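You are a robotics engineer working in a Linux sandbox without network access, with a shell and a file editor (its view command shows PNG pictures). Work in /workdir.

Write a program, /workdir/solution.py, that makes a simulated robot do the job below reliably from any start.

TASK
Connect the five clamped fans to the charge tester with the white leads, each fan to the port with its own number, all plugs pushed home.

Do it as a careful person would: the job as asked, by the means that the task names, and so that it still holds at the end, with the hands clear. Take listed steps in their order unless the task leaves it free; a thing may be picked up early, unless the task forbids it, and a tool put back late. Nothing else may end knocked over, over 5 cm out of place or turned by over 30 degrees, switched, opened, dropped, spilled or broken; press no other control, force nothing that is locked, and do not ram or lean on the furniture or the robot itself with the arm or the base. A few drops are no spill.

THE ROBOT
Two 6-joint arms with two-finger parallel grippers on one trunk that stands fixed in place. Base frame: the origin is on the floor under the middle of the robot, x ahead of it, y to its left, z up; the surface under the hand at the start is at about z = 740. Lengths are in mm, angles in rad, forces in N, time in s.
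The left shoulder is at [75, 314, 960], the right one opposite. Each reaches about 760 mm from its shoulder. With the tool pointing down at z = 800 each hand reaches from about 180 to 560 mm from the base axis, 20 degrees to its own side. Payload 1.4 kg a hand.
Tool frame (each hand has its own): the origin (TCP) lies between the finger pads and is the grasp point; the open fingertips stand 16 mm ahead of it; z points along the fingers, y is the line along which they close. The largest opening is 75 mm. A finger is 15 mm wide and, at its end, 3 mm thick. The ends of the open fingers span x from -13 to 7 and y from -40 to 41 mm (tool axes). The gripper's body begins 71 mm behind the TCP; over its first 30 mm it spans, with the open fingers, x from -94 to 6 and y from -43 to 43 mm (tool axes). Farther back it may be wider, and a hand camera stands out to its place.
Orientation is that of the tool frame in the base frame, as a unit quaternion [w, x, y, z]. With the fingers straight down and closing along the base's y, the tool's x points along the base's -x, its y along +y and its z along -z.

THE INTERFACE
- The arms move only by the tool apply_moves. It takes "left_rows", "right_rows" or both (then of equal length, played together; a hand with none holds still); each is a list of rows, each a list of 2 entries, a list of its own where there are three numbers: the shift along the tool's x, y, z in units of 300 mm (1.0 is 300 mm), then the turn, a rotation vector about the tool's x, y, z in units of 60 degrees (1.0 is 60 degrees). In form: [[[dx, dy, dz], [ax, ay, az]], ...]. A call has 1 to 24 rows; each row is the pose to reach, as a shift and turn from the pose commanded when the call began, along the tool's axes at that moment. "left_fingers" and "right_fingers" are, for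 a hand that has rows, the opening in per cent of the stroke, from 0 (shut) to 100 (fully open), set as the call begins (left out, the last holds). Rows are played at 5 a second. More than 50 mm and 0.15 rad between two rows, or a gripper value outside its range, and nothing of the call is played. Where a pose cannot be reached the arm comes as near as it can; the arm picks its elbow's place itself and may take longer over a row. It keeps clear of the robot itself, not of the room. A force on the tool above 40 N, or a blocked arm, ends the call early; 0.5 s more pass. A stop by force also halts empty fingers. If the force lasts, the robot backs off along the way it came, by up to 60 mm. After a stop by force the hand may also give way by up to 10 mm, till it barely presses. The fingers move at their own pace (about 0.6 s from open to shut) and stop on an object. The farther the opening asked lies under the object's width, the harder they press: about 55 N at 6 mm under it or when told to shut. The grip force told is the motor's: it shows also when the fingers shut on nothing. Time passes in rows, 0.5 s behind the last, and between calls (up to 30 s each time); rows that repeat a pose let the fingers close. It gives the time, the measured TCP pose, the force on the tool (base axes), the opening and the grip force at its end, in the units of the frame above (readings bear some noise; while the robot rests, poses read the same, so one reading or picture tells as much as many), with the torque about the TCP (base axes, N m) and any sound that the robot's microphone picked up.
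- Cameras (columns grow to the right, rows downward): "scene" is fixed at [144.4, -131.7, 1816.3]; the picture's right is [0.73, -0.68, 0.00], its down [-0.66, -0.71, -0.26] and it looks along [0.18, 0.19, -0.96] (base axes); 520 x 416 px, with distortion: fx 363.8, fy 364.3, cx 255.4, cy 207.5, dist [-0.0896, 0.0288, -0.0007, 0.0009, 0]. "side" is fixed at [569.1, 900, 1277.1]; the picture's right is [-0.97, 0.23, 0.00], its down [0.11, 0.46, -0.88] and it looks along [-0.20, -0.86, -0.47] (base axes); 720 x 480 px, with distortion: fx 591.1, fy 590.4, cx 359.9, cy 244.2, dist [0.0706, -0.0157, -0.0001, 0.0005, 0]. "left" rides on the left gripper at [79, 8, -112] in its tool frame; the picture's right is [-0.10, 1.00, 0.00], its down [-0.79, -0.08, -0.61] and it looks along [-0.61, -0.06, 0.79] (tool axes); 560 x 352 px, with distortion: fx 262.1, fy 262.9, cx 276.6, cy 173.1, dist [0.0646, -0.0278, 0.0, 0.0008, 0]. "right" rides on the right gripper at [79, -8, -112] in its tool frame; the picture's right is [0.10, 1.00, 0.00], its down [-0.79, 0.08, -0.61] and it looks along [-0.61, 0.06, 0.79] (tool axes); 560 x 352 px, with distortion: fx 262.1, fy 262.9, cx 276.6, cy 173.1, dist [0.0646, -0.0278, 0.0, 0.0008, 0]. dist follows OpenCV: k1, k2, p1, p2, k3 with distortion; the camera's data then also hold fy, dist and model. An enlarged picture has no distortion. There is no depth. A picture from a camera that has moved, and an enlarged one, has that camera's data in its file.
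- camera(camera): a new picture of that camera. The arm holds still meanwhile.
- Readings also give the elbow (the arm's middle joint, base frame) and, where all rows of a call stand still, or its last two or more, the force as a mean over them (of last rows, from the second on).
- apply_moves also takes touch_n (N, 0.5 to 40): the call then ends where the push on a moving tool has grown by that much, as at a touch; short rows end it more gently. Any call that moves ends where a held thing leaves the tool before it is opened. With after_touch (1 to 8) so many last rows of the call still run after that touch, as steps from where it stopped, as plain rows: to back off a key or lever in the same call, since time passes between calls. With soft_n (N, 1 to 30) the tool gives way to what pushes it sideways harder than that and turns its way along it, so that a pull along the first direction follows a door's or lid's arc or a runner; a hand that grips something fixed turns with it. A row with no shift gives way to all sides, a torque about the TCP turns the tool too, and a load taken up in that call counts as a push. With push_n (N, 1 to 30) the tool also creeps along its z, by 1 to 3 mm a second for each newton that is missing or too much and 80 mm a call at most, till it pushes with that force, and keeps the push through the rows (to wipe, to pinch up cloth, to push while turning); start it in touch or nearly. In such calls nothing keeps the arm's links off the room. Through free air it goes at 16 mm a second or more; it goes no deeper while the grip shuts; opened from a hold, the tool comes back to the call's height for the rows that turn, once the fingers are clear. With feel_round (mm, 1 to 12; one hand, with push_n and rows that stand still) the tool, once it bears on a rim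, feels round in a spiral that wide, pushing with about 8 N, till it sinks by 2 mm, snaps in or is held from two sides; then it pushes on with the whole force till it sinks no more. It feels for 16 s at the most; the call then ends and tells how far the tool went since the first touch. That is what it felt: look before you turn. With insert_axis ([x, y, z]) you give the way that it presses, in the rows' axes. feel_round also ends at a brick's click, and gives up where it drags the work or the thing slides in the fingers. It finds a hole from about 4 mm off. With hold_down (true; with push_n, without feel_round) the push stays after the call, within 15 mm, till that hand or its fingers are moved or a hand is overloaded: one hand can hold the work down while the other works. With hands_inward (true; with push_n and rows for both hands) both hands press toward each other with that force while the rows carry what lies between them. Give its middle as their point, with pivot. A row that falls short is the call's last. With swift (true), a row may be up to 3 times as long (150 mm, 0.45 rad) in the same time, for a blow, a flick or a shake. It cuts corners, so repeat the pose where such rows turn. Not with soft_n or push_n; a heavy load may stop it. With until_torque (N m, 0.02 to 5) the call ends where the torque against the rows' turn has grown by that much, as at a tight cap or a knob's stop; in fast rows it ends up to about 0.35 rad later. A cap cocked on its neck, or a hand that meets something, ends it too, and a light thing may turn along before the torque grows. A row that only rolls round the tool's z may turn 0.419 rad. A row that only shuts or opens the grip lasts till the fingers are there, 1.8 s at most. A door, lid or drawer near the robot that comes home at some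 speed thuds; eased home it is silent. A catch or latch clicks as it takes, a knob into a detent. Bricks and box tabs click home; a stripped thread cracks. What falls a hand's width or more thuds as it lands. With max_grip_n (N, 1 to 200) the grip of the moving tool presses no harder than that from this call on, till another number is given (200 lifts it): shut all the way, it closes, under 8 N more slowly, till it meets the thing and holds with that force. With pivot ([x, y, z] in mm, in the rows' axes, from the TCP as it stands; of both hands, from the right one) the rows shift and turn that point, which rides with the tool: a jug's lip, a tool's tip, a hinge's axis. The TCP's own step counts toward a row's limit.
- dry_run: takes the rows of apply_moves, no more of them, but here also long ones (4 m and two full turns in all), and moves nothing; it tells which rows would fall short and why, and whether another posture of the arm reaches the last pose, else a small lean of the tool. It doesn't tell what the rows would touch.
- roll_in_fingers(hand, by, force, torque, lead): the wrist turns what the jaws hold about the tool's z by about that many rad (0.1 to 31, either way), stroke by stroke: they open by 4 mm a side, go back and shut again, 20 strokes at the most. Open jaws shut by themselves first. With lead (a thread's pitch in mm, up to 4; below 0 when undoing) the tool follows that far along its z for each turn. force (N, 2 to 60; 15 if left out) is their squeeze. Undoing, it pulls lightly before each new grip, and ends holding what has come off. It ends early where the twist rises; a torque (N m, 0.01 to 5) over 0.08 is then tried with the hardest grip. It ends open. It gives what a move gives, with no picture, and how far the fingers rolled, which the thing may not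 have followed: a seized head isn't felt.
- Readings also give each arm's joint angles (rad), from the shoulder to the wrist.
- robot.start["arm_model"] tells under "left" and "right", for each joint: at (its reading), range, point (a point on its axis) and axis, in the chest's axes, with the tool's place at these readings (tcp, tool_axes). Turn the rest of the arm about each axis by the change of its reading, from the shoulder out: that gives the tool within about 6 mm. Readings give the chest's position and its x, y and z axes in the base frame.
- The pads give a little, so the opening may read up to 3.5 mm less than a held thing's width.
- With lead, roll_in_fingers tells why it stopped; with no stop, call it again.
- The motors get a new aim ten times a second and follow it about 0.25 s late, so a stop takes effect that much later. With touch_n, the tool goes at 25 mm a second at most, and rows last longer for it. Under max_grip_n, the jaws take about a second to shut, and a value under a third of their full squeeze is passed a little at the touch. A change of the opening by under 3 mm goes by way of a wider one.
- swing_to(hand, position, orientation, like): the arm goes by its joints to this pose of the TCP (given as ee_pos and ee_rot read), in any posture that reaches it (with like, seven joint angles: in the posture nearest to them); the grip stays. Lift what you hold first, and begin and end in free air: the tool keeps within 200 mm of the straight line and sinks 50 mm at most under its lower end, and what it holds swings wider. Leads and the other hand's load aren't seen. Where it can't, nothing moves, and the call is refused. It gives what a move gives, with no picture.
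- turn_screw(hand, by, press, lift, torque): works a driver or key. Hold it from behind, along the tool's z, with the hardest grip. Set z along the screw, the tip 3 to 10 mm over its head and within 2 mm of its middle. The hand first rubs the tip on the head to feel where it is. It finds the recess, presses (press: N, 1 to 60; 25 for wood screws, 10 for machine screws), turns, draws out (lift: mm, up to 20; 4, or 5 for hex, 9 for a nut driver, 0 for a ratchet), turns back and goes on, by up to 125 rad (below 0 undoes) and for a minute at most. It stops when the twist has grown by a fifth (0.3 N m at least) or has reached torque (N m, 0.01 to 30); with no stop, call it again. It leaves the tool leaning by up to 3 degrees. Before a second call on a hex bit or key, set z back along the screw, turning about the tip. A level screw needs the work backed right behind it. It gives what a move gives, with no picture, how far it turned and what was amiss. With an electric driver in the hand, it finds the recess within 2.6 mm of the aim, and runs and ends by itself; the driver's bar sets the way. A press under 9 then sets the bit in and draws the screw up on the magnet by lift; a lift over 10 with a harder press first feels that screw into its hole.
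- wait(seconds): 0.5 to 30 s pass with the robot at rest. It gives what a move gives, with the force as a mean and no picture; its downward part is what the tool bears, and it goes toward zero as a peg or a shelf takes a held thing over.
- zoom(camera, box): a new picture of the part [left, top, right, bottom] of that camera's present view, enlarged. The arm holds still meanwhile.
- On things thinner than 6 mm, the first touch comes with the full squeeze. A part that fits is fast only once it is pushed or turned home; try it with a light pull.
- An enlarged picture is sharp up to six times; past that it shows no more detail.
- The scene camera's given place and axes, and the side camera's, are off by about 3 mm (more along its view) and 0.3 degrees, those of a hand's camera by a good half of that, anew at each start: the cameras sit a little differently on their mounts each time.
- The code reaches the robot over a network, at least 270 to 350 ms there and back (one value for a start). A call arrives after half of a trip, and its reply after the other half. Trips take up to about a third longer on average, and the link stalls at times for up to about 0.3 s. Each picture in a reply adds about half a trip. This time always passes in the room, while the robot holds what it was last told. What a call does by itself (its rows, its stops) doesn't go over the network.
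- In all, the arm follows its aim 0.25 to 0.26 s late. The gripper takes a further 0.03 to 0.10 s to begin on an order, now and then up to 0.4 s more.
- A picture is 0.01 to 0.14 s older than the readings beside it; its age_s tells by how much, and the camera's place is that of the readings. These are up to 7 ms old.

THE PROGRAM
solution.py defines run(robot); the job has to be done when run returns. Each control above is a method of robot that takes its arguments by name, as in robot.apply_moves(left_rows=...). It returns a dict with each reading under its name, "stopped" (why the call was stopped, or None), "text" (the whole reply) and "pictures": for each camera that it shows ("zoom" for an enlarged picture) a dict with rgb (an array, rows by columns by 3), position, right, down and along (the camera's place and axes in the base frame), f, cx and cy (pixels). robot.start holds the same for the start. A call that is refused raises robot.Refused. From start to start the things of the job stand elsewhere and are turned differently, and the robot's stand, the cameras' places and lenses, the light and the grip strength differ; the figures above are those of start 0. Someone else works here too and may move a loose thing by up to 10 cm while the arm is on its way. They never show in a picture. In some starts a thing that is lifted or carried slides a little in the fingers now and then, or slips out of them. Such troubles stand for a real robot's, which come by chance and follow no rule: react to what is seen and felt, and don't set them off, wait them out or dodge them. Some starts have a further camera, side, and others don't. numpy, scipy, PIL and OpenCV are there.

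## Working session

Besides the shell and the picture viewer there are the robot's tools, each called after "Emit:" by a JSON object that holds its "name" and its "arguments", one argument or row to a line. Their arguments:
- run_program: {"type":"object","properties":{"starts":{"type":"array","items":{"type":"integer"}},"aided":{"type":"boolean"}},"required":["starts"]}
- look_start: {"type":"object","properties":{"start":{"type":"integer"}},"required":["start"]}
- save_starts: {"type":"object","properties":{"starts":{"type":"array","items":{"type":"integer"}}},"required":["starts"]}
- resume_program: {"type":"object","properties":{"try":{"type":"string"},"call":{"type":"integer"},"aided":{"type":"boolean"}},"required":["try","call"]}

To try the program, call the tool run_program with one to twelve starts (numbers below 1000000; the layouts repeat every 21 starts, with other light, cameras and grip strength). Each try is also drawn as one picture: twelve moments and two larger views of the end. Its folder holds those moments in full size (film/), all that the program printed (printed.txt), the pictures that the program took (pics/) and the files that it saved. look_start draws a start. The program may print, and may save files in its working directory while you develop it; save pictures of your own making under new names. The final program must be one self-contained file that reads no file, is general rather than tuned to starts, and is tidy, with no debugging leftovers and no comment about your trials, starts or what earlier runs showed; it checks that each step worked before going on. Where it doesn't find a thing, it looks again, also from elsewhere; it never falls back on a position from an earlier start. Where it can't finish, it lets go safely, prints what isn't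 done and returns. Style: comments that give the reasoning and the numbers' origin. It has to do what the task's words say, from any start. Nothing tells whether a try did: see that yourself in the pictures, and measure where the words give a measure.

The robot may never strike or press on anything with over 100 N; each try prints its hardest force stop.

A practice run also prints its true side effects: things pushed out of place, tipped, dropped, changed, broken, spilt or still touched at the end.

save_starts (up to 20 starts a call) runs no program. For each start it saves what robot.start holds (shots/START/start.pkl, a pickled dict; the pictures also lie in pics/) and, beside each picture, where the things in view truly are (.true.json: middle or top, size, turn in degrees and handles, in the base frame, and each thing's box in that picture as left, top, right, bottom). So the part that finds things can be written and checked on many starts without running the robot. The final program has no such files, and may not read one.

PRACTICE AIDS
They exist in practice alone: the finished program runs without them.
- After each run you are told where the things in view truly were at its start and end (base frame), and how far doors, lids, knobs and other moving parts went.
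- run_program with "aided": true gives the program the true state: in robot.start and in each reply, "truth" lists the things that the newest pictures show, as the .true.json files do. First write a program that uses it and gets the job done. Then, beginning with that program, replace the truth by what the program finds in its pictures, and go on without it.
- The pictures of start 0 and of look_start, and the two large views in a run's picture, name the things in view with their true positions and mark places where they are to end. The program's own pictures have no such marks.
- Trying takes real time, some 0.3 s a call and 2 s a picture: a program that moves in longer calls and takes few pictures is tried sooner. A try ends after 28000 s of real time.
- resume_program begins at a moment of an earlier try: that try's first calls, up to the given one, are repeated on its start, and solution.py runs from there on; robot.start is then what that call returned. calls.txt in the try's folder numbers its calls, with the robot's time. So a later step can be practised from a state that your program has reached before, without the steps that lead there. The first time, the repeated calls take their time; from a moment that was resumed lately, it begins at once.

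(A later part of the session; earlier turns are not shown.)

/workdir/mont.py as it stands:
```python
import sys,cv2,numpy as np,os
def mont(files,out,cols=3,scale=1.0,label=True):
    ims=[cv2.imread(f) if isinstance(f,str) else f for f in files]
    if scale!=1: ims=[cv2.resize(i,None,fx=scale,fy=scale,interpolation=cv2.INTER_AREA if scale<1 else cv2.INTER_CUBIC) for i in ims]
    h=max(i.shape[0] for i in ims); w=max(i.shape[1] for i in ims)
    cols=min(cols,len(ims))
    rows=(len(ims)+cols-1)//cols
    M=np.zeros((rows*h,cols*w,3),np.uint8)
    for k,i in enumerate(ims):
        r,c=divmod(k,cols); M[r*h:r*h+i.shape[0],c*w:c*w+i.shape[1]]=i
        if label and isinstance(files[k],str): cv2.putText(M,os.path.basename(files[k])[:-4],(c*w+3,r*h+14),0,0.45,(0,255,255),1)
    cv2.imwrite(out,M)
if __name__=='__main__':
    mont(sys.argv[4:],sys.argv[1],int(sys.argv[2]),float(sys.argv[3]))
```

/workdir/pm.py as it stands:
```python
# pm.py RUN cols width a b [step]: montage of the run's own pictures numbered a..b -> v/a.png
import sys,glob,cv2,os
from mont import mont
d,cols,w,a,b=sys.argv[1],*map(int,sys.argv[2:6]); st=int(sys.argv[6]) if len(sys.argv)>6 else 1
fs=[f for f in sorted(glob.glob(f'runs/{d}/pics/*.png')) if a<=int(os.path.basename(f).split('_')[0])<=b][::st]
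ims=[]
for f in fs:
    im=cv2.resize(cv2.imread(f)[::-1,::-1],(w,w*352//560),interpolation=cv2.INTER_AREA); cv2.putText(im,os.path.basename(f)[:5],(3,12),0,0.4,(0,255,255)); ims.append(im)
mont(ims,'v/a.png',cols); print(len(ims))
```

View /workdir/v/b.png

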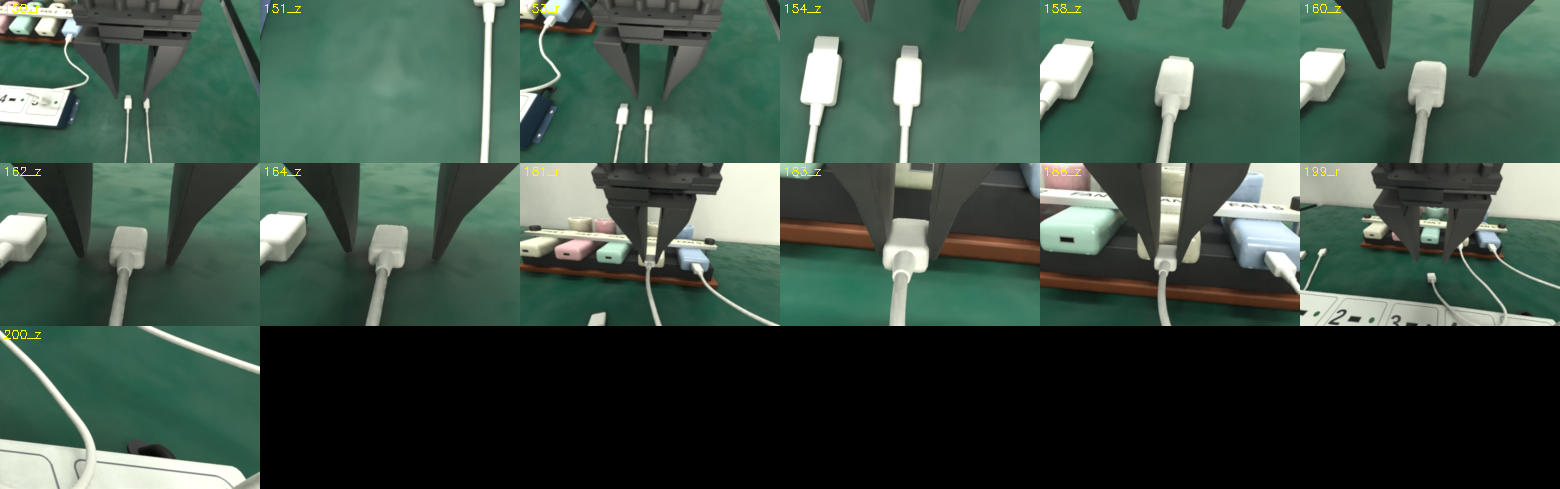

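View /workdir/v/a.png

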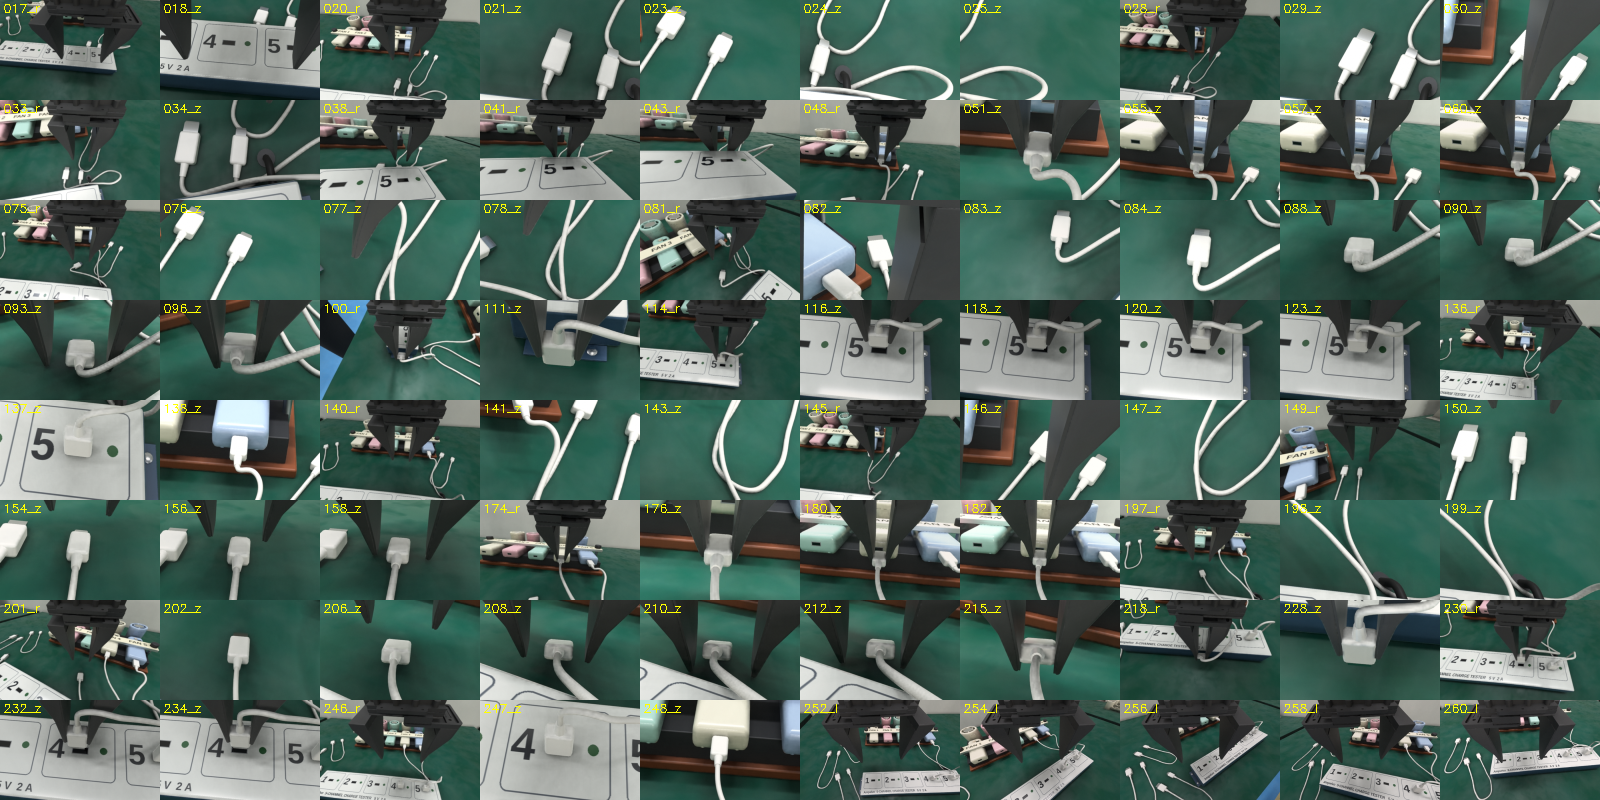

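Emit:
{"name": "run_program", "arguments": {
  "starts": [233,235,237,239,241,243,246,250,251,500003,731017,912345]
}}

```text
start 233: the program ran to its end; ended at 1033 s after 521 calls; force stops 0; side effects: none; picture: runs/031_start233/film.png
truly, at the start (base frame, mm): charging lead middle [379.0, 366.0, 742.0]; wide plug middle [470.0, 385.0, 744.0], turned -91.0 degrees; small plug middle [469.0, 343.0, 744.0], turned -91.0 degrees; charging lead middle [310.0, 306.0, 742.0]; wide plug middle [398.0, 274.0, 744.0], turned -123.0 degrees; small plug middle [375.0, 239.0, 744.0], turned -123.0 degrees; charging lead middle [449.0, 134.0, 742.0]; wide plug middle [530.0, 169.0, 744.0], turned -70.0 degrees; small plug middle [544.0, 129.0, 744.0], turned -70.0 degrees; charging lead middle [422.0, -211.0, 791.0]; wide plug middle [491.0, -208.0, 744.0], turned -120.0 degrees; small plug middle [470.0, -245.0, 744.0], turned -120.0 degrees; charging lead middle [469.0, -375.0, 742.0]; wide plug middle [561.0, -379.0, 744.0], turned -106.0 degrees; small plug middle [550.0, -420.0, 744.0], turned -106.0 degrees
truly, at the end (base frame, mm): charging lead middle [445.0, -49.0, 792.0]; wide plug middle [396.0, -10.0, 786.0], turned -90.0 degrees; small plug middle [563.0, -10.0, 790.0], turned -90.0 degrees; charging lead middle [446.0, 21.0, 792.0]; wide plug middle [396.0, 60.0, 786.0], turned -90.0 degrees; small plug middle [563.0, 60.0, 791.0], turned -90.0 degrees; charging lead middle [434.0, -106.0, 798.0]; wide plug middle [396.0, -80.0, 786.0], turned -90.0 degrees; small plug middle [563.0, -80.0, 790.0], turned -90.0 degrees; charging lead middle [467.0, -258.0, 839.0]; wide plug middle [396.0, -220.0, 786.0], turned -90.0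 degrees; small plug middle [563.0, -220.0, 790.0], turned -90.0 degrees; charging lead middle [446.0, -189.0, 792.0]; wide plug middle [396.0, -150.0, 786.0], turned -90.0 degrees; small plug middle [563.0, -150.0, 790.0], turned -90.0 degrees
All five fans are connected to their ports.

start 235: the program ran to its end; ended at 1085 s after 520 calls; force stops 0; side effects: none; picture: runs/031_start235/film.png
truly, at the start (base frame, mm): charging lead middle [482.0, 456.0, 742.0]; wide plug middle [568.0, 420.0, 744.0], turned -126.0 degrees; small plug middle [543.0, 386.0, 744.0], turned -126.0 degrees; charging lead middle [294.0, 298.0, 742.0]; wide plug middle [381.0, 328.0, 744.0], turned -84.0 degrees; small plug middle [386.0, 286.0, 744.0], turned -84.0 degrees; charging lead middle [380.0, 196.0, 742.0]; wide plug middle [462.0, 180.0, 744.0], turned -100.0 degrees; small plug middle [455.0, 138.0, 744.0], turned -100.0 degrees; charging lead middle [398.0, -267.0, 742.0]; wide plug middle [480.0, -224.0, 744.0], turned -75.0 degrees; small plug middle [491.0, -264.0, 744.0], turned -75.0 degrees; charging lead middle [356.0, -392.0, 742.0]; wide plug middle [447.0, -410.0, 744.0], turned -114.0 degrees; small plug middle [430.0, -448.0, 744.0], turned -114.0 degrees
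truly, at the end (base frame, mm): charging lead middle [445.0, 1.0, 792.0]; wide plug middle [396.0, 40.0, 786.0], turned -90.0 degrees; small plug middle [563.0, 40.0, 791.0], turned -90.0 degrees; charging lead middle [444.0, 71.0, 792.0]; wide plug middle [396.0, 110.0, 786.0], turned -90.0 degrees; small plug middle [563.0, 110.0, 790.0], turned -90.0 degrees; charging lead middle [449.0, -55.0, 791.0]; wide plug middle [396.0, -30.0, 786.0], turned -90.0 degrees; small plug middle [563.0, -30.0, 790.0], turned -90.0 degrees; charging lead middle [444.0, -209.0, 808.0]; wide plug middle [396.0, -170.0, 786.0], turned -89.0 degrees; small plug middle [563.0, -170.0, 790.0], turned -90.0 degrees; charging lead middle [446.0, -140.0, 791.0]; wide plug middle [396.0, -100.0, 786.0], turned -90.0 degrees; small plug middle [563.0, -100.0, 791.0], turned -90.0 degrees
All five fans are connected to their ports.

start 237: the program ran to its end; ended at 1025 s after 489 calls; force stops 0; side effects: none; picture: runs/031_start237/film.png
truly, at the start (base frame, mm): charging lead middle [402.0, 466.0, 742.0]; wide plug middle [488.0, 501.0, 744.0], turned -81.0 degrees; small plug middle [494.0, 460.0, 744.0], turned -81.0 degrees; charging lead middle [479.0, 371.0, 742.0]; wide plug middle [572.0, 372.0, 744.0], turned -103.0 degrees; small plug middle [563.0, 331.0, 744.0], turned -103.0 degrees; charging lead middle [416.0, 257.0, 742.0]; wide plug middle [506.0, 233.0, 744.0], turned -118.0 degrees; small plug middle [486.0, 196.0, 744.0], turned -118.0 degrees; charging lead middle [514.0, -203.0, 742.0]; wide plug middle [605.0, -187.0, 744.0], turned -93.0 degrees; small plug middle [602.0, -229.0, 744.0], turned -93.0 degrees; charging lead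 middle [381.0, -422.0, 742.0]; wide plug middle [444.0, -354.0, 744.0], turned -56.0 degrees; small plug middle [467.0, -389.0, 744.0], turned -56.0 degrees
truly, at the end (base frame, mm): charging lead middle [445.0, 122.0, 792.0]; wide plug middle [396.0, 160.0, 786.0], turned -90.0 degrees; small plug middle [563.0, 160.0, 790.0], turned -90.0 degrees; charging lead middle [445.0, 51.0, 792.0]; wide plug middle [396.0, 90.0, 786.0], turned -90.0 degrees; small plug middle [563.0, 90.0, 790.0], turned -90.0 degrees; charging lead middle [446.0, -19.0, 791.0]; wide plug middle [396.0, 20.0, 786.0], turned -90.0 degrees; small plug middle [563.0, 20.0, 791.0], turned -90.0 degrees; charging lead middle [444.0, -159.0, 809.0]; wide plug middle [396.0, -120.0, 786.0], turned -90.0 degrees; small plug middle [563.0, -120.0, 790.0], turned -90.0 degrees; charging lead middle [446.0, -89.0, 793.0]; wide plug middle [396.0, -50.0, 786.0], turned -90.0 degrees; small plug middle [563.0, -50.0, 790.0], turned -90.0 degrees
All five fans are connected to their ports.

start 239: the program ran to its end; ended at 1098 s after 522 calls; force stops 0; side effects: none; picture: runs/031_start239/film.png
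truly, at the start (base frame, mm): charging lead middle [479.0, 475.0, 742.0]; wide plug middle [572.0, 485.0, 744.0], turned -97.0 degrees; small plug middle [566.0, 443.0, 744.0], turned -97.0 degrees; charging lead middle [464.0, 414.0, 742.0]; wide plug middle [552.0, 386.0, 744.0], turned -121.0 degrees; small plug middle [530.0, 350.0, 744.0], turned -121.0 degrees; charging lead middle [431.0, 216.0, 742.0]; wide plug middle [503.0, 177.0, 744.0], turned -112.0 degrees; small plug middle [487.0, 138.0, 744.0], turned -112.0 degrees; charging lead middle [289.0, -289.0, 742.0]; wide plug middle [360.0, -228.0, 744.0], turned -62.0 degrees; small plug middle [379.0, -265.0, 744.0], turned -62.0 degrees; charging lead middle [556.0, -339.0, 742.0]; wide plug middle [619.0, -271.0, 744.0], turned -55.0 degrees; small plug middle [642.0, -305.0, 744.0], turned -55.0 degrees
truly, at the end (base frame, mm): charging lead middle [445.0, 121.0, 792.0]; wide plug middle [396.0, 160.0, 786.0], turned -90.0 degrees; small plug middle [563.0, 160.0, 791.0], turned -90.0 degrees; charging lead middle [446.0, 50.0, 793.0]; wide plug middle [396.0, 90.0, 786.0], turned -90.0 degrees; small plug middle [563.0, 90.0, 790.0], turned -90.0 degrees; charging lead middle [442.0, -8.0, 794.0]; wide plug middle [396.0, 20.0, 786.0], turned -90.0 degrees; small plug middle [563.0, 20.0, 791.0], turned -90.0 degrees; charging lead middle [446.0, -89.0, 792.0]; wide plug middle [396.0, -50.0, 786.0], turned -90.0 degrees; small plug middle [563.0, -50.0, 791.0], turned -90.0 degrees; charging lead middle [447.0, -163.0, 808.0]; wide plug middle [396.0, -120.0, 786.0], turned -90.0 degrees; small plug middle [563.0, -120.0, 790.0], turned -90.0 degrees
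All five fans are connected to their ports.

start 241: the program ran to its end; ended at 1039 s after 515 calls; force stops 0; side effects: none; picture: runs/031_start241/film.png
truly, at the start (base frame, mm): charging lead middle [259.0, 510.0, 742.0]; wide plug middle [351.0, 499.0, 744.0], turned -110.0 degrees; small plug middle [336.0, 459.0, 744.0], turned -110.0 degrees; charging lead middle [487.0, 235.0, 742.0]; wide plug middle [562.0, 290.0, 744.0], turned -67.0 degrees; small plug middle [579.0, 251.0, 744.0], turned -67.0 degrees; charging lead middle [403.0, 185.0, 742.0]; wide plug middle [461.0, 171.0, 744.0], turned -73.0 degrees; small plug middle [473.0, 131.0, 744.0], turned -73.0 degrees; charging lead middle [257.0, -197.0, 742.0]; wide plug middle [346.0, -226.0, 744.0], turned -121.0 degrees; small plug middle [324.0, -262.0, 744.0], turned -121.0 degrees; charging lead middle [517.0, -307.0, 742.0]; wide plug middle [581.0, -240.0, 744.0], turned -57.0 degrees; small plug middle [604.0, -275.0, 744.0], turned -57.0 degrees
truly, at the end (base frame, mm): charging lead middle [396.0, 121.0, 792.0]; wide plug middle [346.0, 160.0, 786.0], turned -90.0 degrees; small plug middle [513.0, 160.0, 790.0], turned -90.0 degrees; charging lead middle [397.0, 49.0, 799.0]; wide plug middle [346.0, 90.0, 786.0], turned -90.0 degrees; small plug middle [513.0, 90.0, 791.0], turned -90.0 degrees; charging lead middle [387.0, 45.0, 790.0]; wide plug middle [346.0, 20.0, 786.0], turned -90.0 degrees; small plug middle [513.0, 20.0, 790.0], turned -90.0 degrees; charging lead middle [395.0, -90.0, 794.0]; wide plug middle [346.0, -50.0, 786.0], turned -90.0 degrees; small plug middle [512.0, -50.0, 791.0], turned -89.0 degrees; charging lead middle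 [394.0, -159.0, 809.0]; wide plug middle [346.0, -120.0, 786.0], turned -90.0 degrees; small plug middle [513.0, -120.0, 790.0], turned -90.0 degrees
All five fans are connected to their ports.

start 243: the program ran to its end; ended at 1124 s after 540 calls; force stops 0; side effects: none; picture: runs/031_start243/film.png
truly, at the start (base frame, mm): charging lead middle [283.0, 426.0, 742.0]; wide plug middle [378.0, 443.0, 744.0], turned -86.0 degrees; small plug middle [369.0, 401.0, 744.0], turned -93.0 degrees; charging lead middle [269.0, 356.0, 742.0]; wide plug middle [353.0, 316.0, 744.0], turned -128.0 degrees; small plug middle [328.0, 283.0, 744.0], turned -129.0 degrees; charging lead middle [403.0, 210.0, 742.0]; wide plug middle [472.0, 273.0, 744.0], turned -60.0 degrees; small plug middle [492.0, 237.0, 744.0], turned -60.0 degrees; charging lead middle [359.0, -257.0, 742.0]; wide plug middle [452.0, -256.0, 744.0], turned -103.0 degrees; small plug middle [442.0, -297.0, 744.0], turned -103.0 degrees; charging lead middle [460.0, -360.0, 742.0]; wide plug middle [552.0, -362.0, 744.0], turned -105.0 degrees; small plug middle [542.0, -403.0, 744.0], turned -105.0 degrees
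truly, at the end (base frame, mm): charging lead middle [396.0, 71.0, 792.0]; wide plug middle [346.0, 110.0, 786.0], turned -90.0 degrees; small plug middle [513.0, 110.0, 791.0], turned -90.0 degrees; charging lead middle [395.0, 1.0, 792.0]; wide plug middle [346.0, 40.0, 786.0], turned -90.0 degrees; small plug middle [513.0, 40.0, 790.0], turned -90.0 degrees; charging lead middle [396.0, -69.0, 791.0]; wide plug middle [346.0, -30.0, 786.0], turned -90.0 degrees; small plug middle [513.0, -30.0, 790.0], turned -90.0 degrees; charging lead middle [395.0, -210.0, 809.0]; wide plug middle [346.0, -170.0, 786.0], turned -89.0 degrees; small plug middle [513.0, -170.0, 790.0], turned -90.0 degrees; charging lead middle [396.0, -139.0, 793.0]; wide plug middle [346.0, -100.0, 786.0], turned -90.0 degrees; small plug middle [513.0, -100.0, 790.0], turned -90.0 degrees
All five fans are connected to their ports.

start 246: the program ran to its end; ended at 1190 s after 583 calls; force stops 0; side effects: none; picture: runs/031_start246/film.png
truly, at the start (base frame, mm): charging lead middle [519.0, 406.0, 742.0]; wide plug middle [593.0, 462.0, 744.0], turned -66.0 degrees; small plug middle [610.0, 424.0, 744.0], turned -66.0 degrees; charging lead middle [315.0, 336.0, 742.0]; wide plug middle [406.0, 357.0, 744.0], turned -90.0 degrees; small plug middle [406.0, 315.0, 744.0], turned -90.0 degrees; charging lead middle [471.0, 241.0, 742.0]; wide plug middle [554.0, 255.0, 744.0], turned -96.0 degrees; small plug middle [550.0, 213.0, 744.0], turned -96.0 degrees; charging lead middle [423.0, -191.0, 742.0]; wide plug middle [485.0, -122.0, 744.0], turned -55.0 degrees; small plug middle [509.0, -156.0, 744.0], turned -55.0 degrees; charging lead middle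 [470.0, -261.0, 742.0]; wide plug middle [561.0, -280.0, 744.0], turned -115.0 degrees; small plug middle [543.0, -318.0, 744.0], turned -115.0 degrees
truly, at the end (base frame, mm): charging lead middle [445.0, 101.0, 792.0]; wide plug middle [396.0, 140.0, 786.0], turned -90.0 degrees; small plug middle [563.0, 140.0, 790.0], turned -90.0 degrees; charging lead middle [445.0, 172.0, 792.0]; wide plug middle [396.0, 210.0, 786.0], turned -90.0 degrees; small plug middle [563.0, 210.0, 791.0], turned -90.0 degrees; charging lead middle [446.0, 32.0, 796.0]; wide plug middle [396.0, 70.0, 786.0], turned -90.0 degrees; small plug middle [563.0, 70.0, 791.0], turned -90.0 degrees; charging lead middle [447.0, -112.0, 807.0]; wide plug middle [396.0, -70.0, 786.0], turned -90.0 degrees; small plug middle [563.0, -70.0, 790.0], turned -90.0 degrees; charging lead middle [446.0, -39.0, 791.0]; wide plug middle [396.0, 0.0, 786.0], turned -90.0 degrees; small plug middle [563.0, 0.0, 790.0], turned -90.0 degrees
All five fans are connected to their ports.

start 250: the program ran to its end; ended at 1044 s after 502 calls; force stops 0; side effects: none; picture: runs/031_start250/film.png
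truly, at the start (base frame, mm): charging lead middle [325.0, 310.0, 742.0]; wide plug middle [404.0, 359.0, 744.0], turned -71.0 degrees; small plug middle [417.0, 319.0, 744.0], turned -71.0 degrees; charging lead middle [566.0, 191.0, 742.0]; wide plug middle [631.0, 201.0, 744.0], turned -56.0 degrees; small plug middle [654.0, 166.0, 744.0], turned -56.0 degrees; charging lead middle [448.0, 135.0, 742.0]; wide plug middle [530.0, 179.0, 744.0], turned -75.0 degrees; small plug middle [541.0, 139.0, 744.0], turned -75.0 degrees; charging lead middle [365.0, -363.0, 742.0]; wide plug middle [446.0, -317.0, 744.0], turned -74.0 degrees; small plug middle [457.0, -358.0, 744.0], turned -74.0 degrees; charging lead middle [502.0, -383.0, 742.0]; wide plug middle [594.0, -358.0, 744.0], turned -94.0 degrees; small plug middle [591.0, -400.0, 744.0], turned -94.0 degrees
truly, at the end (base frame, mm): charging lead middle [427.0, 46.0, 795.0]; wide plug middle [396.0, 60.0, 786.0], turned -90.0 degrees; small plug middle [563.0, 60.0, 790.0], turned -90.0 degrees; charging lead middle [436.0, 12.0, 792.0]; wide plug middle [396.0, -10.0, 786.0], turned -90.0 degrees; small plug middle [563.0, -10.0, 790.0], turned -90.0 degrees; charging lead middle [444.0, -119.0, 792.0]; wide plug middle [396.0, -80.0, 786.0], turned -90.0 degrees; small plug middle [563.0, -80.0, 790.0], turned -90.0 degrees; charging lead middle [446.0, -190.0, 793.0]; wide plug middle [396.0, -150.0, 786.0], turned -90.0 degrees; small plug middle [563.0, -150.0, 790.0], turned -90.0 degrees; charging lead middle [448.0, -263.0, 808.0]; wide plug middle [396.0, -220.0, 786.0], turned -90.0 degrees; small plug middle [563.0, -220.0, 790.0], turned -90.0 degrees
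All five fans are connected to their ports.

start 251: the program ran to its end; ended at 1215 s after 568 calls; force stops 0; side effects: none; picture: runs/031_start251/film.png
truly, at the start (base frame, mm): charging lead middle [404.0, 376.0, 742.0]; wide plug middle [488.0, 417.0, 744.0], turned -77.0 degrees; small plug middle [497.0, 376.0, 744.0], turned -77.0 degrees; charging lead middle [523.0, 320.0, 742.0]; wide plug middle [615.0, 303.0, 744.0], turned -114.0 degrees; small plug middle [598.0, 264.0, 744.0], turned -114.0 degrees; charging lead middle [386.0, 178.0, 742.0]; wide plug middle [474.0, 207.0, 744.0], turned -85.0 degrees; small plug middle [478.0, 165.0, 744.0], turned -85.0 degrees; charging lead middle [411.0, -351.0, 742.0]; wide plug middle [502.0, -329.0, 744.0], turned -89.0 degrees; small plug middle [502.0, -371.0, 744.0], turned -89.0 degrees; charging lead middle [530.0, -399.0, 742.0]; wide plug middle [609.0, -347.0, 744.0], turned -72.0 degrees; small plug middle [621.0, -387.0, 744.0], turned -72.0 degrees
truly, at the end (base frame, mm): charging lead middle [495.0, 22.0, 792.0]; wide plug middle [446.0, 60.0, 786.0], turned -90.0 degrees; small plug middle [613.0, 60.0, 790.0], turned -90.0 degrees; charging lead middle [495.0, -49.0, 791.0]; wide plug middle [446.0, -10.0, 786.0], turned -90.0 degrees; small plug middle [613.0, -10.0, 790.0], turned -90.0 degrees; charging lead middle [496.0, -119.0, 791.0]; wide plug middle [446.0, -80.0, 786.0], turned -90.0 degrees; small plug middle [613.0, -80.0, 790.0], turned -90.0 degrees; charging lead middle [495.0, -189.0, 792.0]; wide plug middle [446.0, -150.0, 786.0], turned -90.0 degrees; small plug middle [613.0, -150.0, 790.0], turned -90.0 degrees; charging lead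 middle [496.0, -261.0, 809.0]; wide plug middle [446.0, -220.0, 786.0], turned -90.0 degrees; small plug middle [613.0, -220.0, 790.0], turned -90.0 degrees
All five fans are connected to their ports.

start 500003: the program ran to its end; ended at 1033 s after 501 calls; force stops 0; side effects: none; picture: runs/031_start500003/film.png
truly, at the start (base frame, mm): charging lead middle [461.0, 259.0, 742.0]; wide plug middle [552.0, 241.0, 744.0], turned -114.0 degrees; small plug middle [535.0, 203.0, 744.0], turned -114.0 degrees; charging lead middle [370.0, 285.0, 743.0]; wide plug middle [461.0, 267.0, 745.0], turned -113.0 degrees; small plug middle [443.0, 229.0, 744.0], turned -115.0 degrees; charging lead middle [324.0, 132.0, 743.0]; wide plug middle [409.0, 169.0, 744.0], turned -79.0 degrees; small plug middle [417.0, 128.0, 744.0], turned -79.0 degrees; charging lead middle [388.0, -334.0, 742.0]; wide plug middle [469.0, -287.0, 744.0], turned -73.0 degrees; small plug middle [481.0, -328.0, 744.0], turned -73.0 degrees; charging lead middle [433.0, -503.0, 742.0]; wide plug middle [496.0, -434.0, 744.0], turned -55.0 degrees; small plug middle [519.0, -469.0, 744.0], turned -55.0 degrees
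truly, at the end (base frame, mm): charging lead middle [396.0, -49.0, 791.0]; wide plug middle [346.0, -10.0, 786.0], turned -90.0 degrees; small plug middle [513.0, -10.0, 790.0], turned -90.0 degrees; charging lead middle [396.0, 21.0, 792.0]; wide plug middle [346.0, 60.0, 786.0], turned -90.0 degrees; small plug middle [513.0, 60.0, 791.0], turned -90.0 degrees; charging lead middle [394.0, -119.0, 792.0]; wide plug middle [346.0, -80.0, 786.0], turned -90.0 degrees; small plug middle [513.0, -80.0, 790.0], turned -90.0 degrees; charging lead middle [395.0, -261.0, 806.0]; wide plug middle [346.0, -220.0, 786.0], turned -89.0 degrees; small plug middle [513.0, -220.0, 790.0], turned -90.0 degrees; charging lead middle [396.0, -190.0, 793.0]; wide plug middle [346.0, -150.0, 786.0], turned -90.0 degrees; small plug middle [513.0, -150.0, 790.0], turned -90.0 degrees; label feeder middle [521.0, 760.0, 777.0], turned -90.0 degrees
All five fans are connected to their ports.

start 731017: the program ran to its end; ended at 1057 s after 507 calls; force stops 0; side effects: none; picture: runs/031_start731017/film.png
truly, at the start (base frame, mm): charging lead middle [491.0, 354.0, 742.0]; wide plug middle [574.0, 397.0, 744.0], turned -76.0 degrees; small plug middle [584.0, 356.0, 744.0], turned -76.0 degrees; charging lead middle [374.0, 381.0, 743.0]; wide plug middle [466.0, 395.0, 744.0], turned -94.0 degrees; small plug middle [463.0, 353.0, 745.0], turned -94.0 degrees; charging lead middle [470.0, 212.0, 742.0]; wide plug middle [560.0, 208.0, 744.0], turned -99.0 degrees; small plug middle [553.0, 166.0, 744.0], turned -99.0 degrees; charging lead middle [452.0, -165.0, 742.0]; wide plug middle [542.0, -134.0, 744.0], turned -110.0 degrees; small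 plug middle [527.0, -173.0, 744.0], turned -110.0 degrees; charging lead middle [444.0, -228.0, 742.0]; wide plug middle [540.0, -234.0, 744.0], turned -127.0 degrees; small plug middle [515.0, -268.0, 744.0], turned -127.0 degrees
truly, at the end (base frame, mm): charging lead middle [446.0, 121.0, 792.0]; wide plug middle [396.0, 160.0, 786.0], turned -90.0 degrees; small plug middle [563.0, 160.0, 790.0], turned -90.0 degrees; charging lead middle [446.0, 51.0, 792.0]; wide plug middle [396.0, 90.0, 786.0], turned -90.0 degrees; small plug middle [563.0, 90.0, 791.0], turned -90.0 degrees; charging lead middle [444.0, -17.0, 793.0]; wide plug middle [396.0, 20.0, 786.0], turned -90.0 degrees; small plug middle [563.0, 20.0, 791.0], turned -90.0 degrees; charging lead middle [460.0, -167.0, 805.0]; wide plug middle [396.0, -120.0, 786.0], turned -89.0 degrees; small plug middle [563.0, -120.0, 790.0], turned -90.0 degrees; charging lead middle [456.0, -96.0, 789.0]; wide plug middle [396.0, -50.0, 786.0], turned -90.0 degrees; small plug middle [563.0, -50.0, 790.0], turned -90.0 degrees
All five fans are connected to their ports.

start 912345: the program ran to its end; ended at 1144 s after 536 calls; force stops 0; side effects: none; picture: runs/031_start912345/film.png
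truly, at the start (base frame, mm): charging lead middle [543.0, 265.0, 742.0]; wide plug middle [603.0, 335.0, 744.0], turned -54.0 degrees; small plug middle [628.0, 301.0, 744.0], turned -54.0 degrees; charging lead middle [450.0, 347.0, 742.0]; wide plug middle [538.0, 374.0, 744.0], turned -86.0 degrees; small plug middle [541.0, 332.0, 744.0], turned -86.0 degrees; charging lead middle [355.0, 238.0, 742.0]; wide plug middle [424.0, 300.0, 744.0], turned -61.0 degrees; small plug middle [444.0, 263.0, 744.0], turned -61.0 degrees; charging lead middle [437.0, -157.0, 757.0]; wide plug middle [464.0, -85.0, 744.0], turned -104.0 degrees; small plug middle [455.0, -125.0, 745.0], turned -104.0 degrees; charging lead middle [521.0, -167.0, 742.0]; wide plug middle [610.0, -195.0, 744.0], turned -121.0 degrees; small plug middle [588.0, -231.0, 744.0], turned -121.0 degrees
truly, at the end (base frame, mm): charging lead middle [445.0, 121.0, 792.0]; wide plug middle [396.0, 160.0, 786.0], turned -90.0 degrees; small plug middle [563.0, 160.0, 790.0], turned -90.0 degrees; charging lead middle [445.0, 51.0, 792.0]; wide plug middle [396.0, 90.0, 786.0], turned -90.0 degrees; small plug middle [563.0, 90.0, 790.0], turned -90.0 degrees; charging lead middle [446.0, -19.0, 793.0]; wide plug middle [396.0, 20.0, 786.0], turned -90.0 degrees; small plug middle [563.0, 20.0, 791.0], turned -90.0 degrees; charging lead middle [457.0, -143.0, 778.0]; wide plug middle [396.0, -120.0, 786.0], turned -90.0 degrees; small plug middle [563.0, -120.0, 791.0], turned -90.0 degrees; charging lead middle [446.0, -90.0, 793.0]; wide plug middle [396.0, -50.0, 786.0], turned -90.0 degrees; small plug middle [563.0, -50.0, 790.0], turned -90.0 degrees
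All five fans are connected to their ports.
```

```bash
cd /workdir; ls runs/031_start241/pics | grep png | tail -17 | tr '\n' ' '; for s in 233 235 237 239 241 243 246 250 251 500003 731017 912345; do echo -n "$s:$(grep -c swing_to runs/031_start$s/calls.txt) "; done; n=$(ls runs/031_start241/pics | grep png | tail -15 | head -1 | cut -d_ -f1); python3 pm.py 031_start241 3 460 $n 9999
```

```text
547_zoom.png 548_zoom.png 550_left.png 551_zoom.png 552_zoom.png 554_left.png 555_zoom.png 556_zoom.png 558_left.png 559_zoom.png 560_zoom.png 563_right.png 564_zoom.png 565_zoom.png 567_right.png 568_zoom.png 569_zoom.png 233:0 235:0 237:0 239:0 241:0 243:0 246:0 250:0 251:0 500003:0 731017:0 912345:0 15
```

View /workdir/v/a.png

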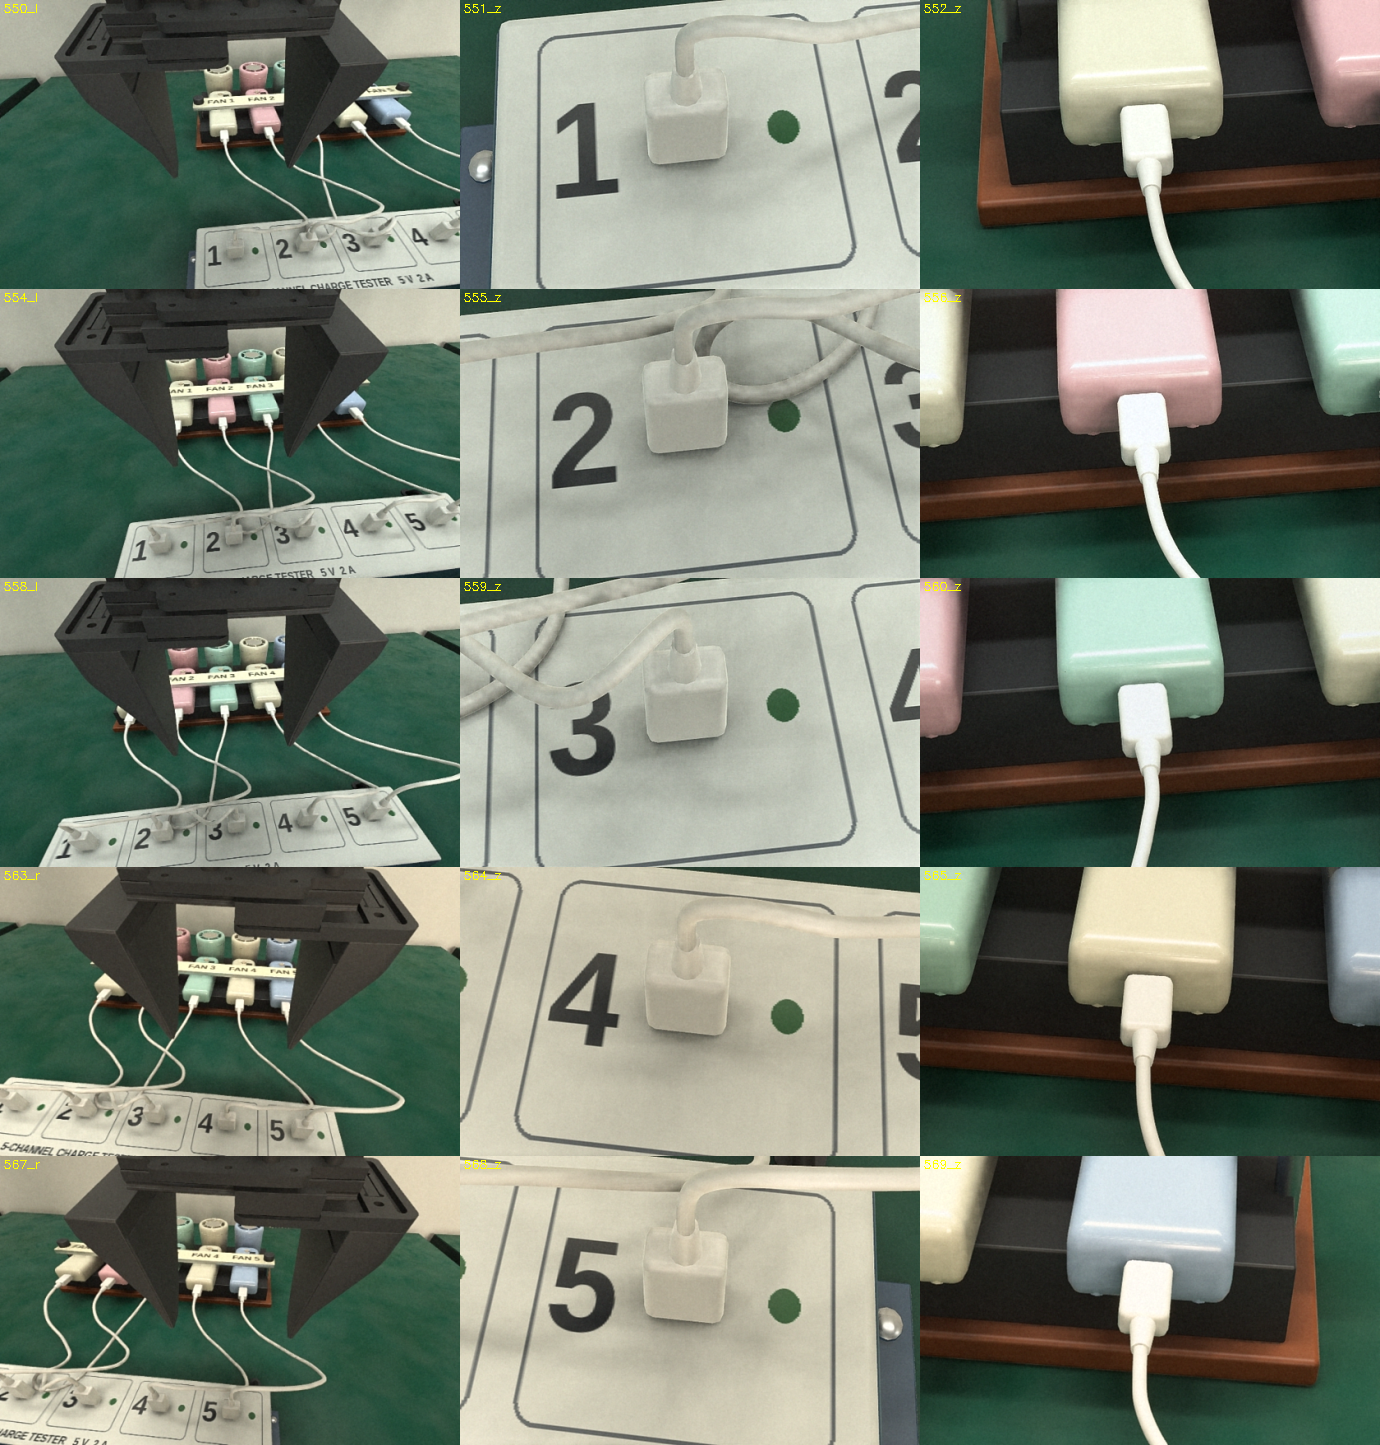

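```bash
cd /workdir && cat > ms.py <<'E'
# how far the plug of fan 4 stands out against that of fan 5, from two like views (same camera)
import json,sys,glob,cv2,numpy as np
def load(f):
    j=json.load(open(f[:-4]+'.json')); g=cv2.imread(f)[::-1,::-1].astype(np.float32).mean(2); return j,g
def edge(g,cols,r0,r1):
    p=cv2.GaussianBlur(g[r0:r1,cols].mean(1)[:,None],(0,0),1)[:,0]; d=-np.gradient(p); k=int(d.argmax())
    return r0+k+0.5*(d[k-1]-d[k+1])/(d[k-1]-2*d[k]+d[k+1])
out=[]
for n in ('565','569'):
    j,g=load(f'runs/031_start241/pics/{n}_zoom.png'); h,w=g.shape; s=h/70
    row=g[int(.56*h)]>140; c=np.nonzero(row[int(.38*w):int(.62*w)])[0]+int(.38*w); m=int(c.mean())
    fan=np.mean([edge(g,slice(int(m+a*s),int(m+b*s)),int(.42*h),int(.56*h)) for a,b in((-10,-8),(8,10))])
    plug=np.mean([edge(g,slice(int(m+a*s),int(m+b*s)),int(.56*h),int(.68*h)) for a,b in((-5.2,-4.4),(3.6,4.4))])
    out.append((plug-fan)/s/abs(j['along'][2])); print(n,g.shape,round(fan,1),round(plug,1),round(out[-1],2))
print('fan 4 minus fan 5, mm:',round(out[0]-out[1],2))
E
python3 ms.py; cmp solution.py runs/031_start241/solution.py && cmp solution.py runs/030_start244/solution.py && echo same file; python3 pm.py 031_start251 12 133 15 620 2; cp v/a.png v/b.png; python3 pm.py 031_start246 12 133 15 660 2
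```

```text
565 (350, 560) 171.2 217.5 14.58
569 (350, 560) 170.7 215.8 14.23
fan 4 minus fan 5, mm: 0.35
same file
98
105
```

View /workdir/v/b.png

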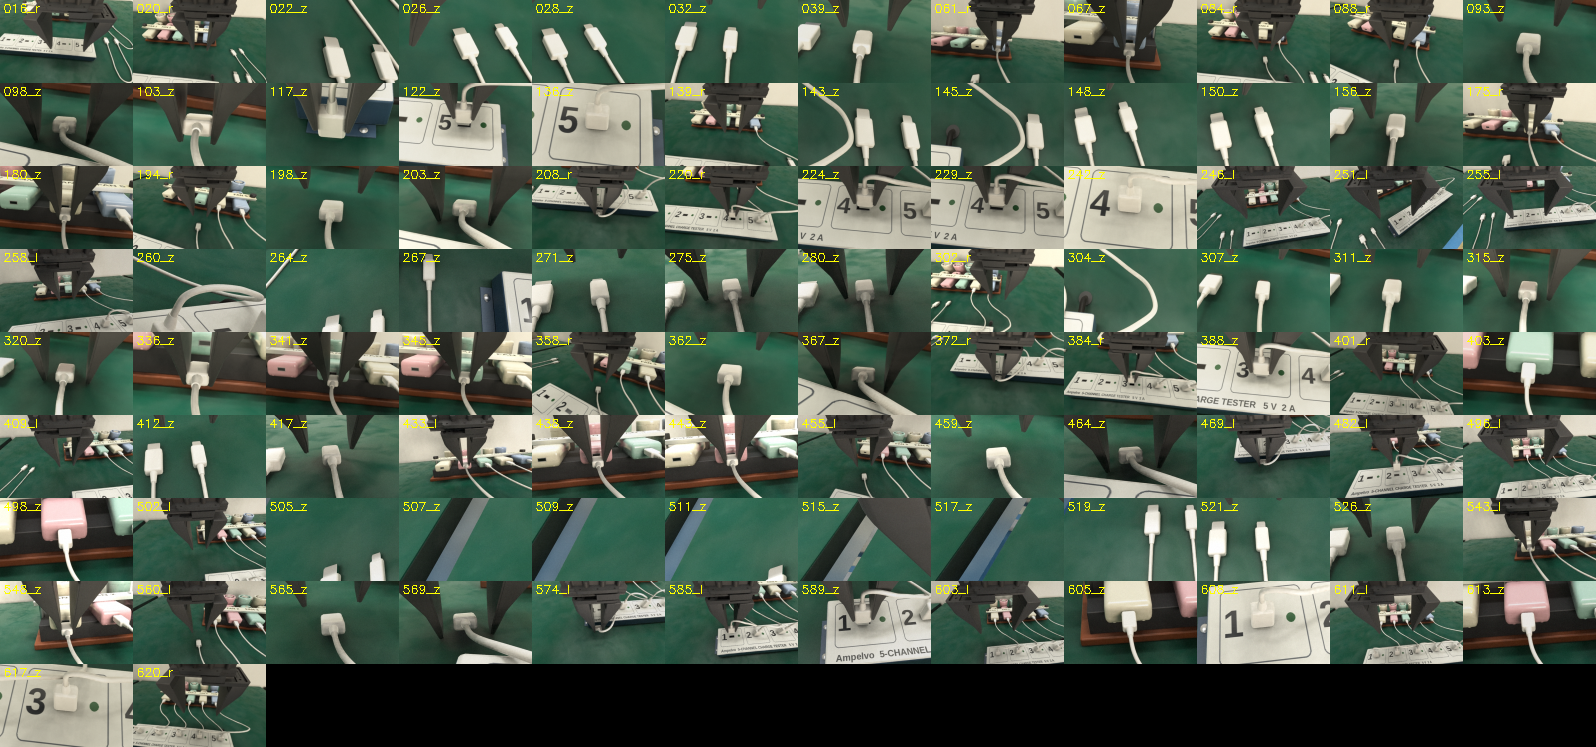

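View /workdir/v/a.png

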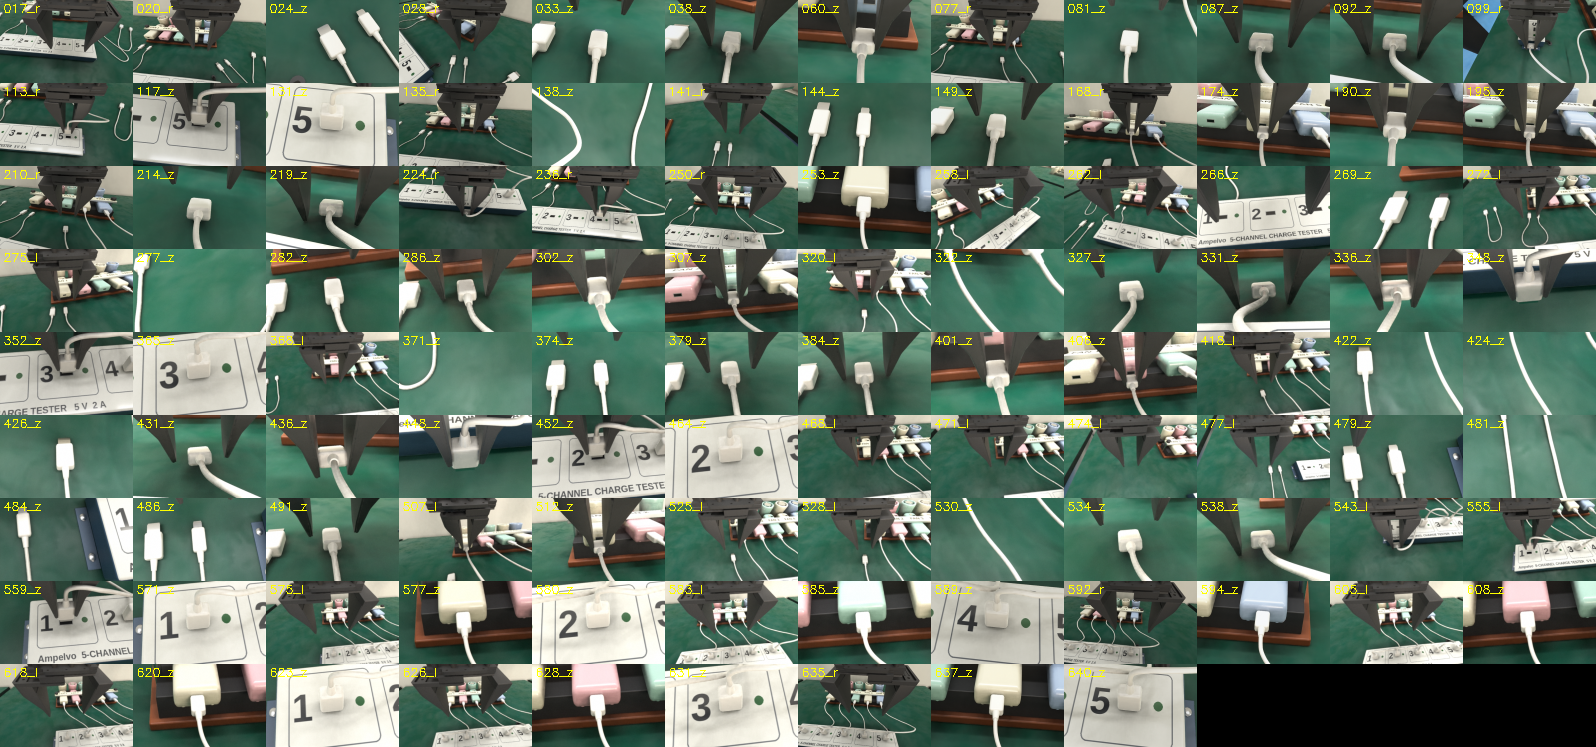

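```bash
cd /workdir && python3 - <<'E'
import glob,cv2,os
from mont import mont
fs=[f for f in sorted(glob.glob('runs/031_start246/pics/*.png')) if 592<=int(os.path.basename(f)[:3])<=608 or int(os.path.basename(f)[:3])>=639]
ims=[]
for f in fs:
    im=cv2.resize(cv2.imread(f)[::-1,::-1],(300,188),interpolation=cv2.INTER_AREA); cv2.putText(im,os.path.basename(f)[:5],(3,12),0,0.4,(0,255,255)); ims.append(im)
mont(ims,'v/a.png',4)
E
tail -62 runs/031_start246/calls.txt | head -30 | tr '\n' ';'
```

```text
522 1083.3 s zoom;523 1083.8 s zoom;524 1086.7 s apply_moves;525 1087.0 s camera;526 1087.6 s zoom;527 1088.1 s zoom;528 1092.6 s apply_moves;529 1097.5 s apply_moves;530 1097.8 s camera;531 1098.3 s zoom;532 1098.8 s zoom;533 1101.7 s apply_moves;534 1102.1 s camera;535 1102.6 s zoom;536 1103.1 s zoom;537 1107.8 s apply_moves;538 1112.5 s apply_moves;539 1112.8 s camera;540 1116.0 s apply_moves;541 1117.7 s apply_moves;542 1122.5 s apply_moves;543 1124.2 s apply_moves;544 1126.2 s apply_moves;545 1128.9 s apply_moves;546 1132.2 s apply_moves;547 1132.5 s camera;548 1133.0 s zoom;549 1133.5 s zoom;550 1137.3 s apply_moves;551 1137.6 s camera;
```

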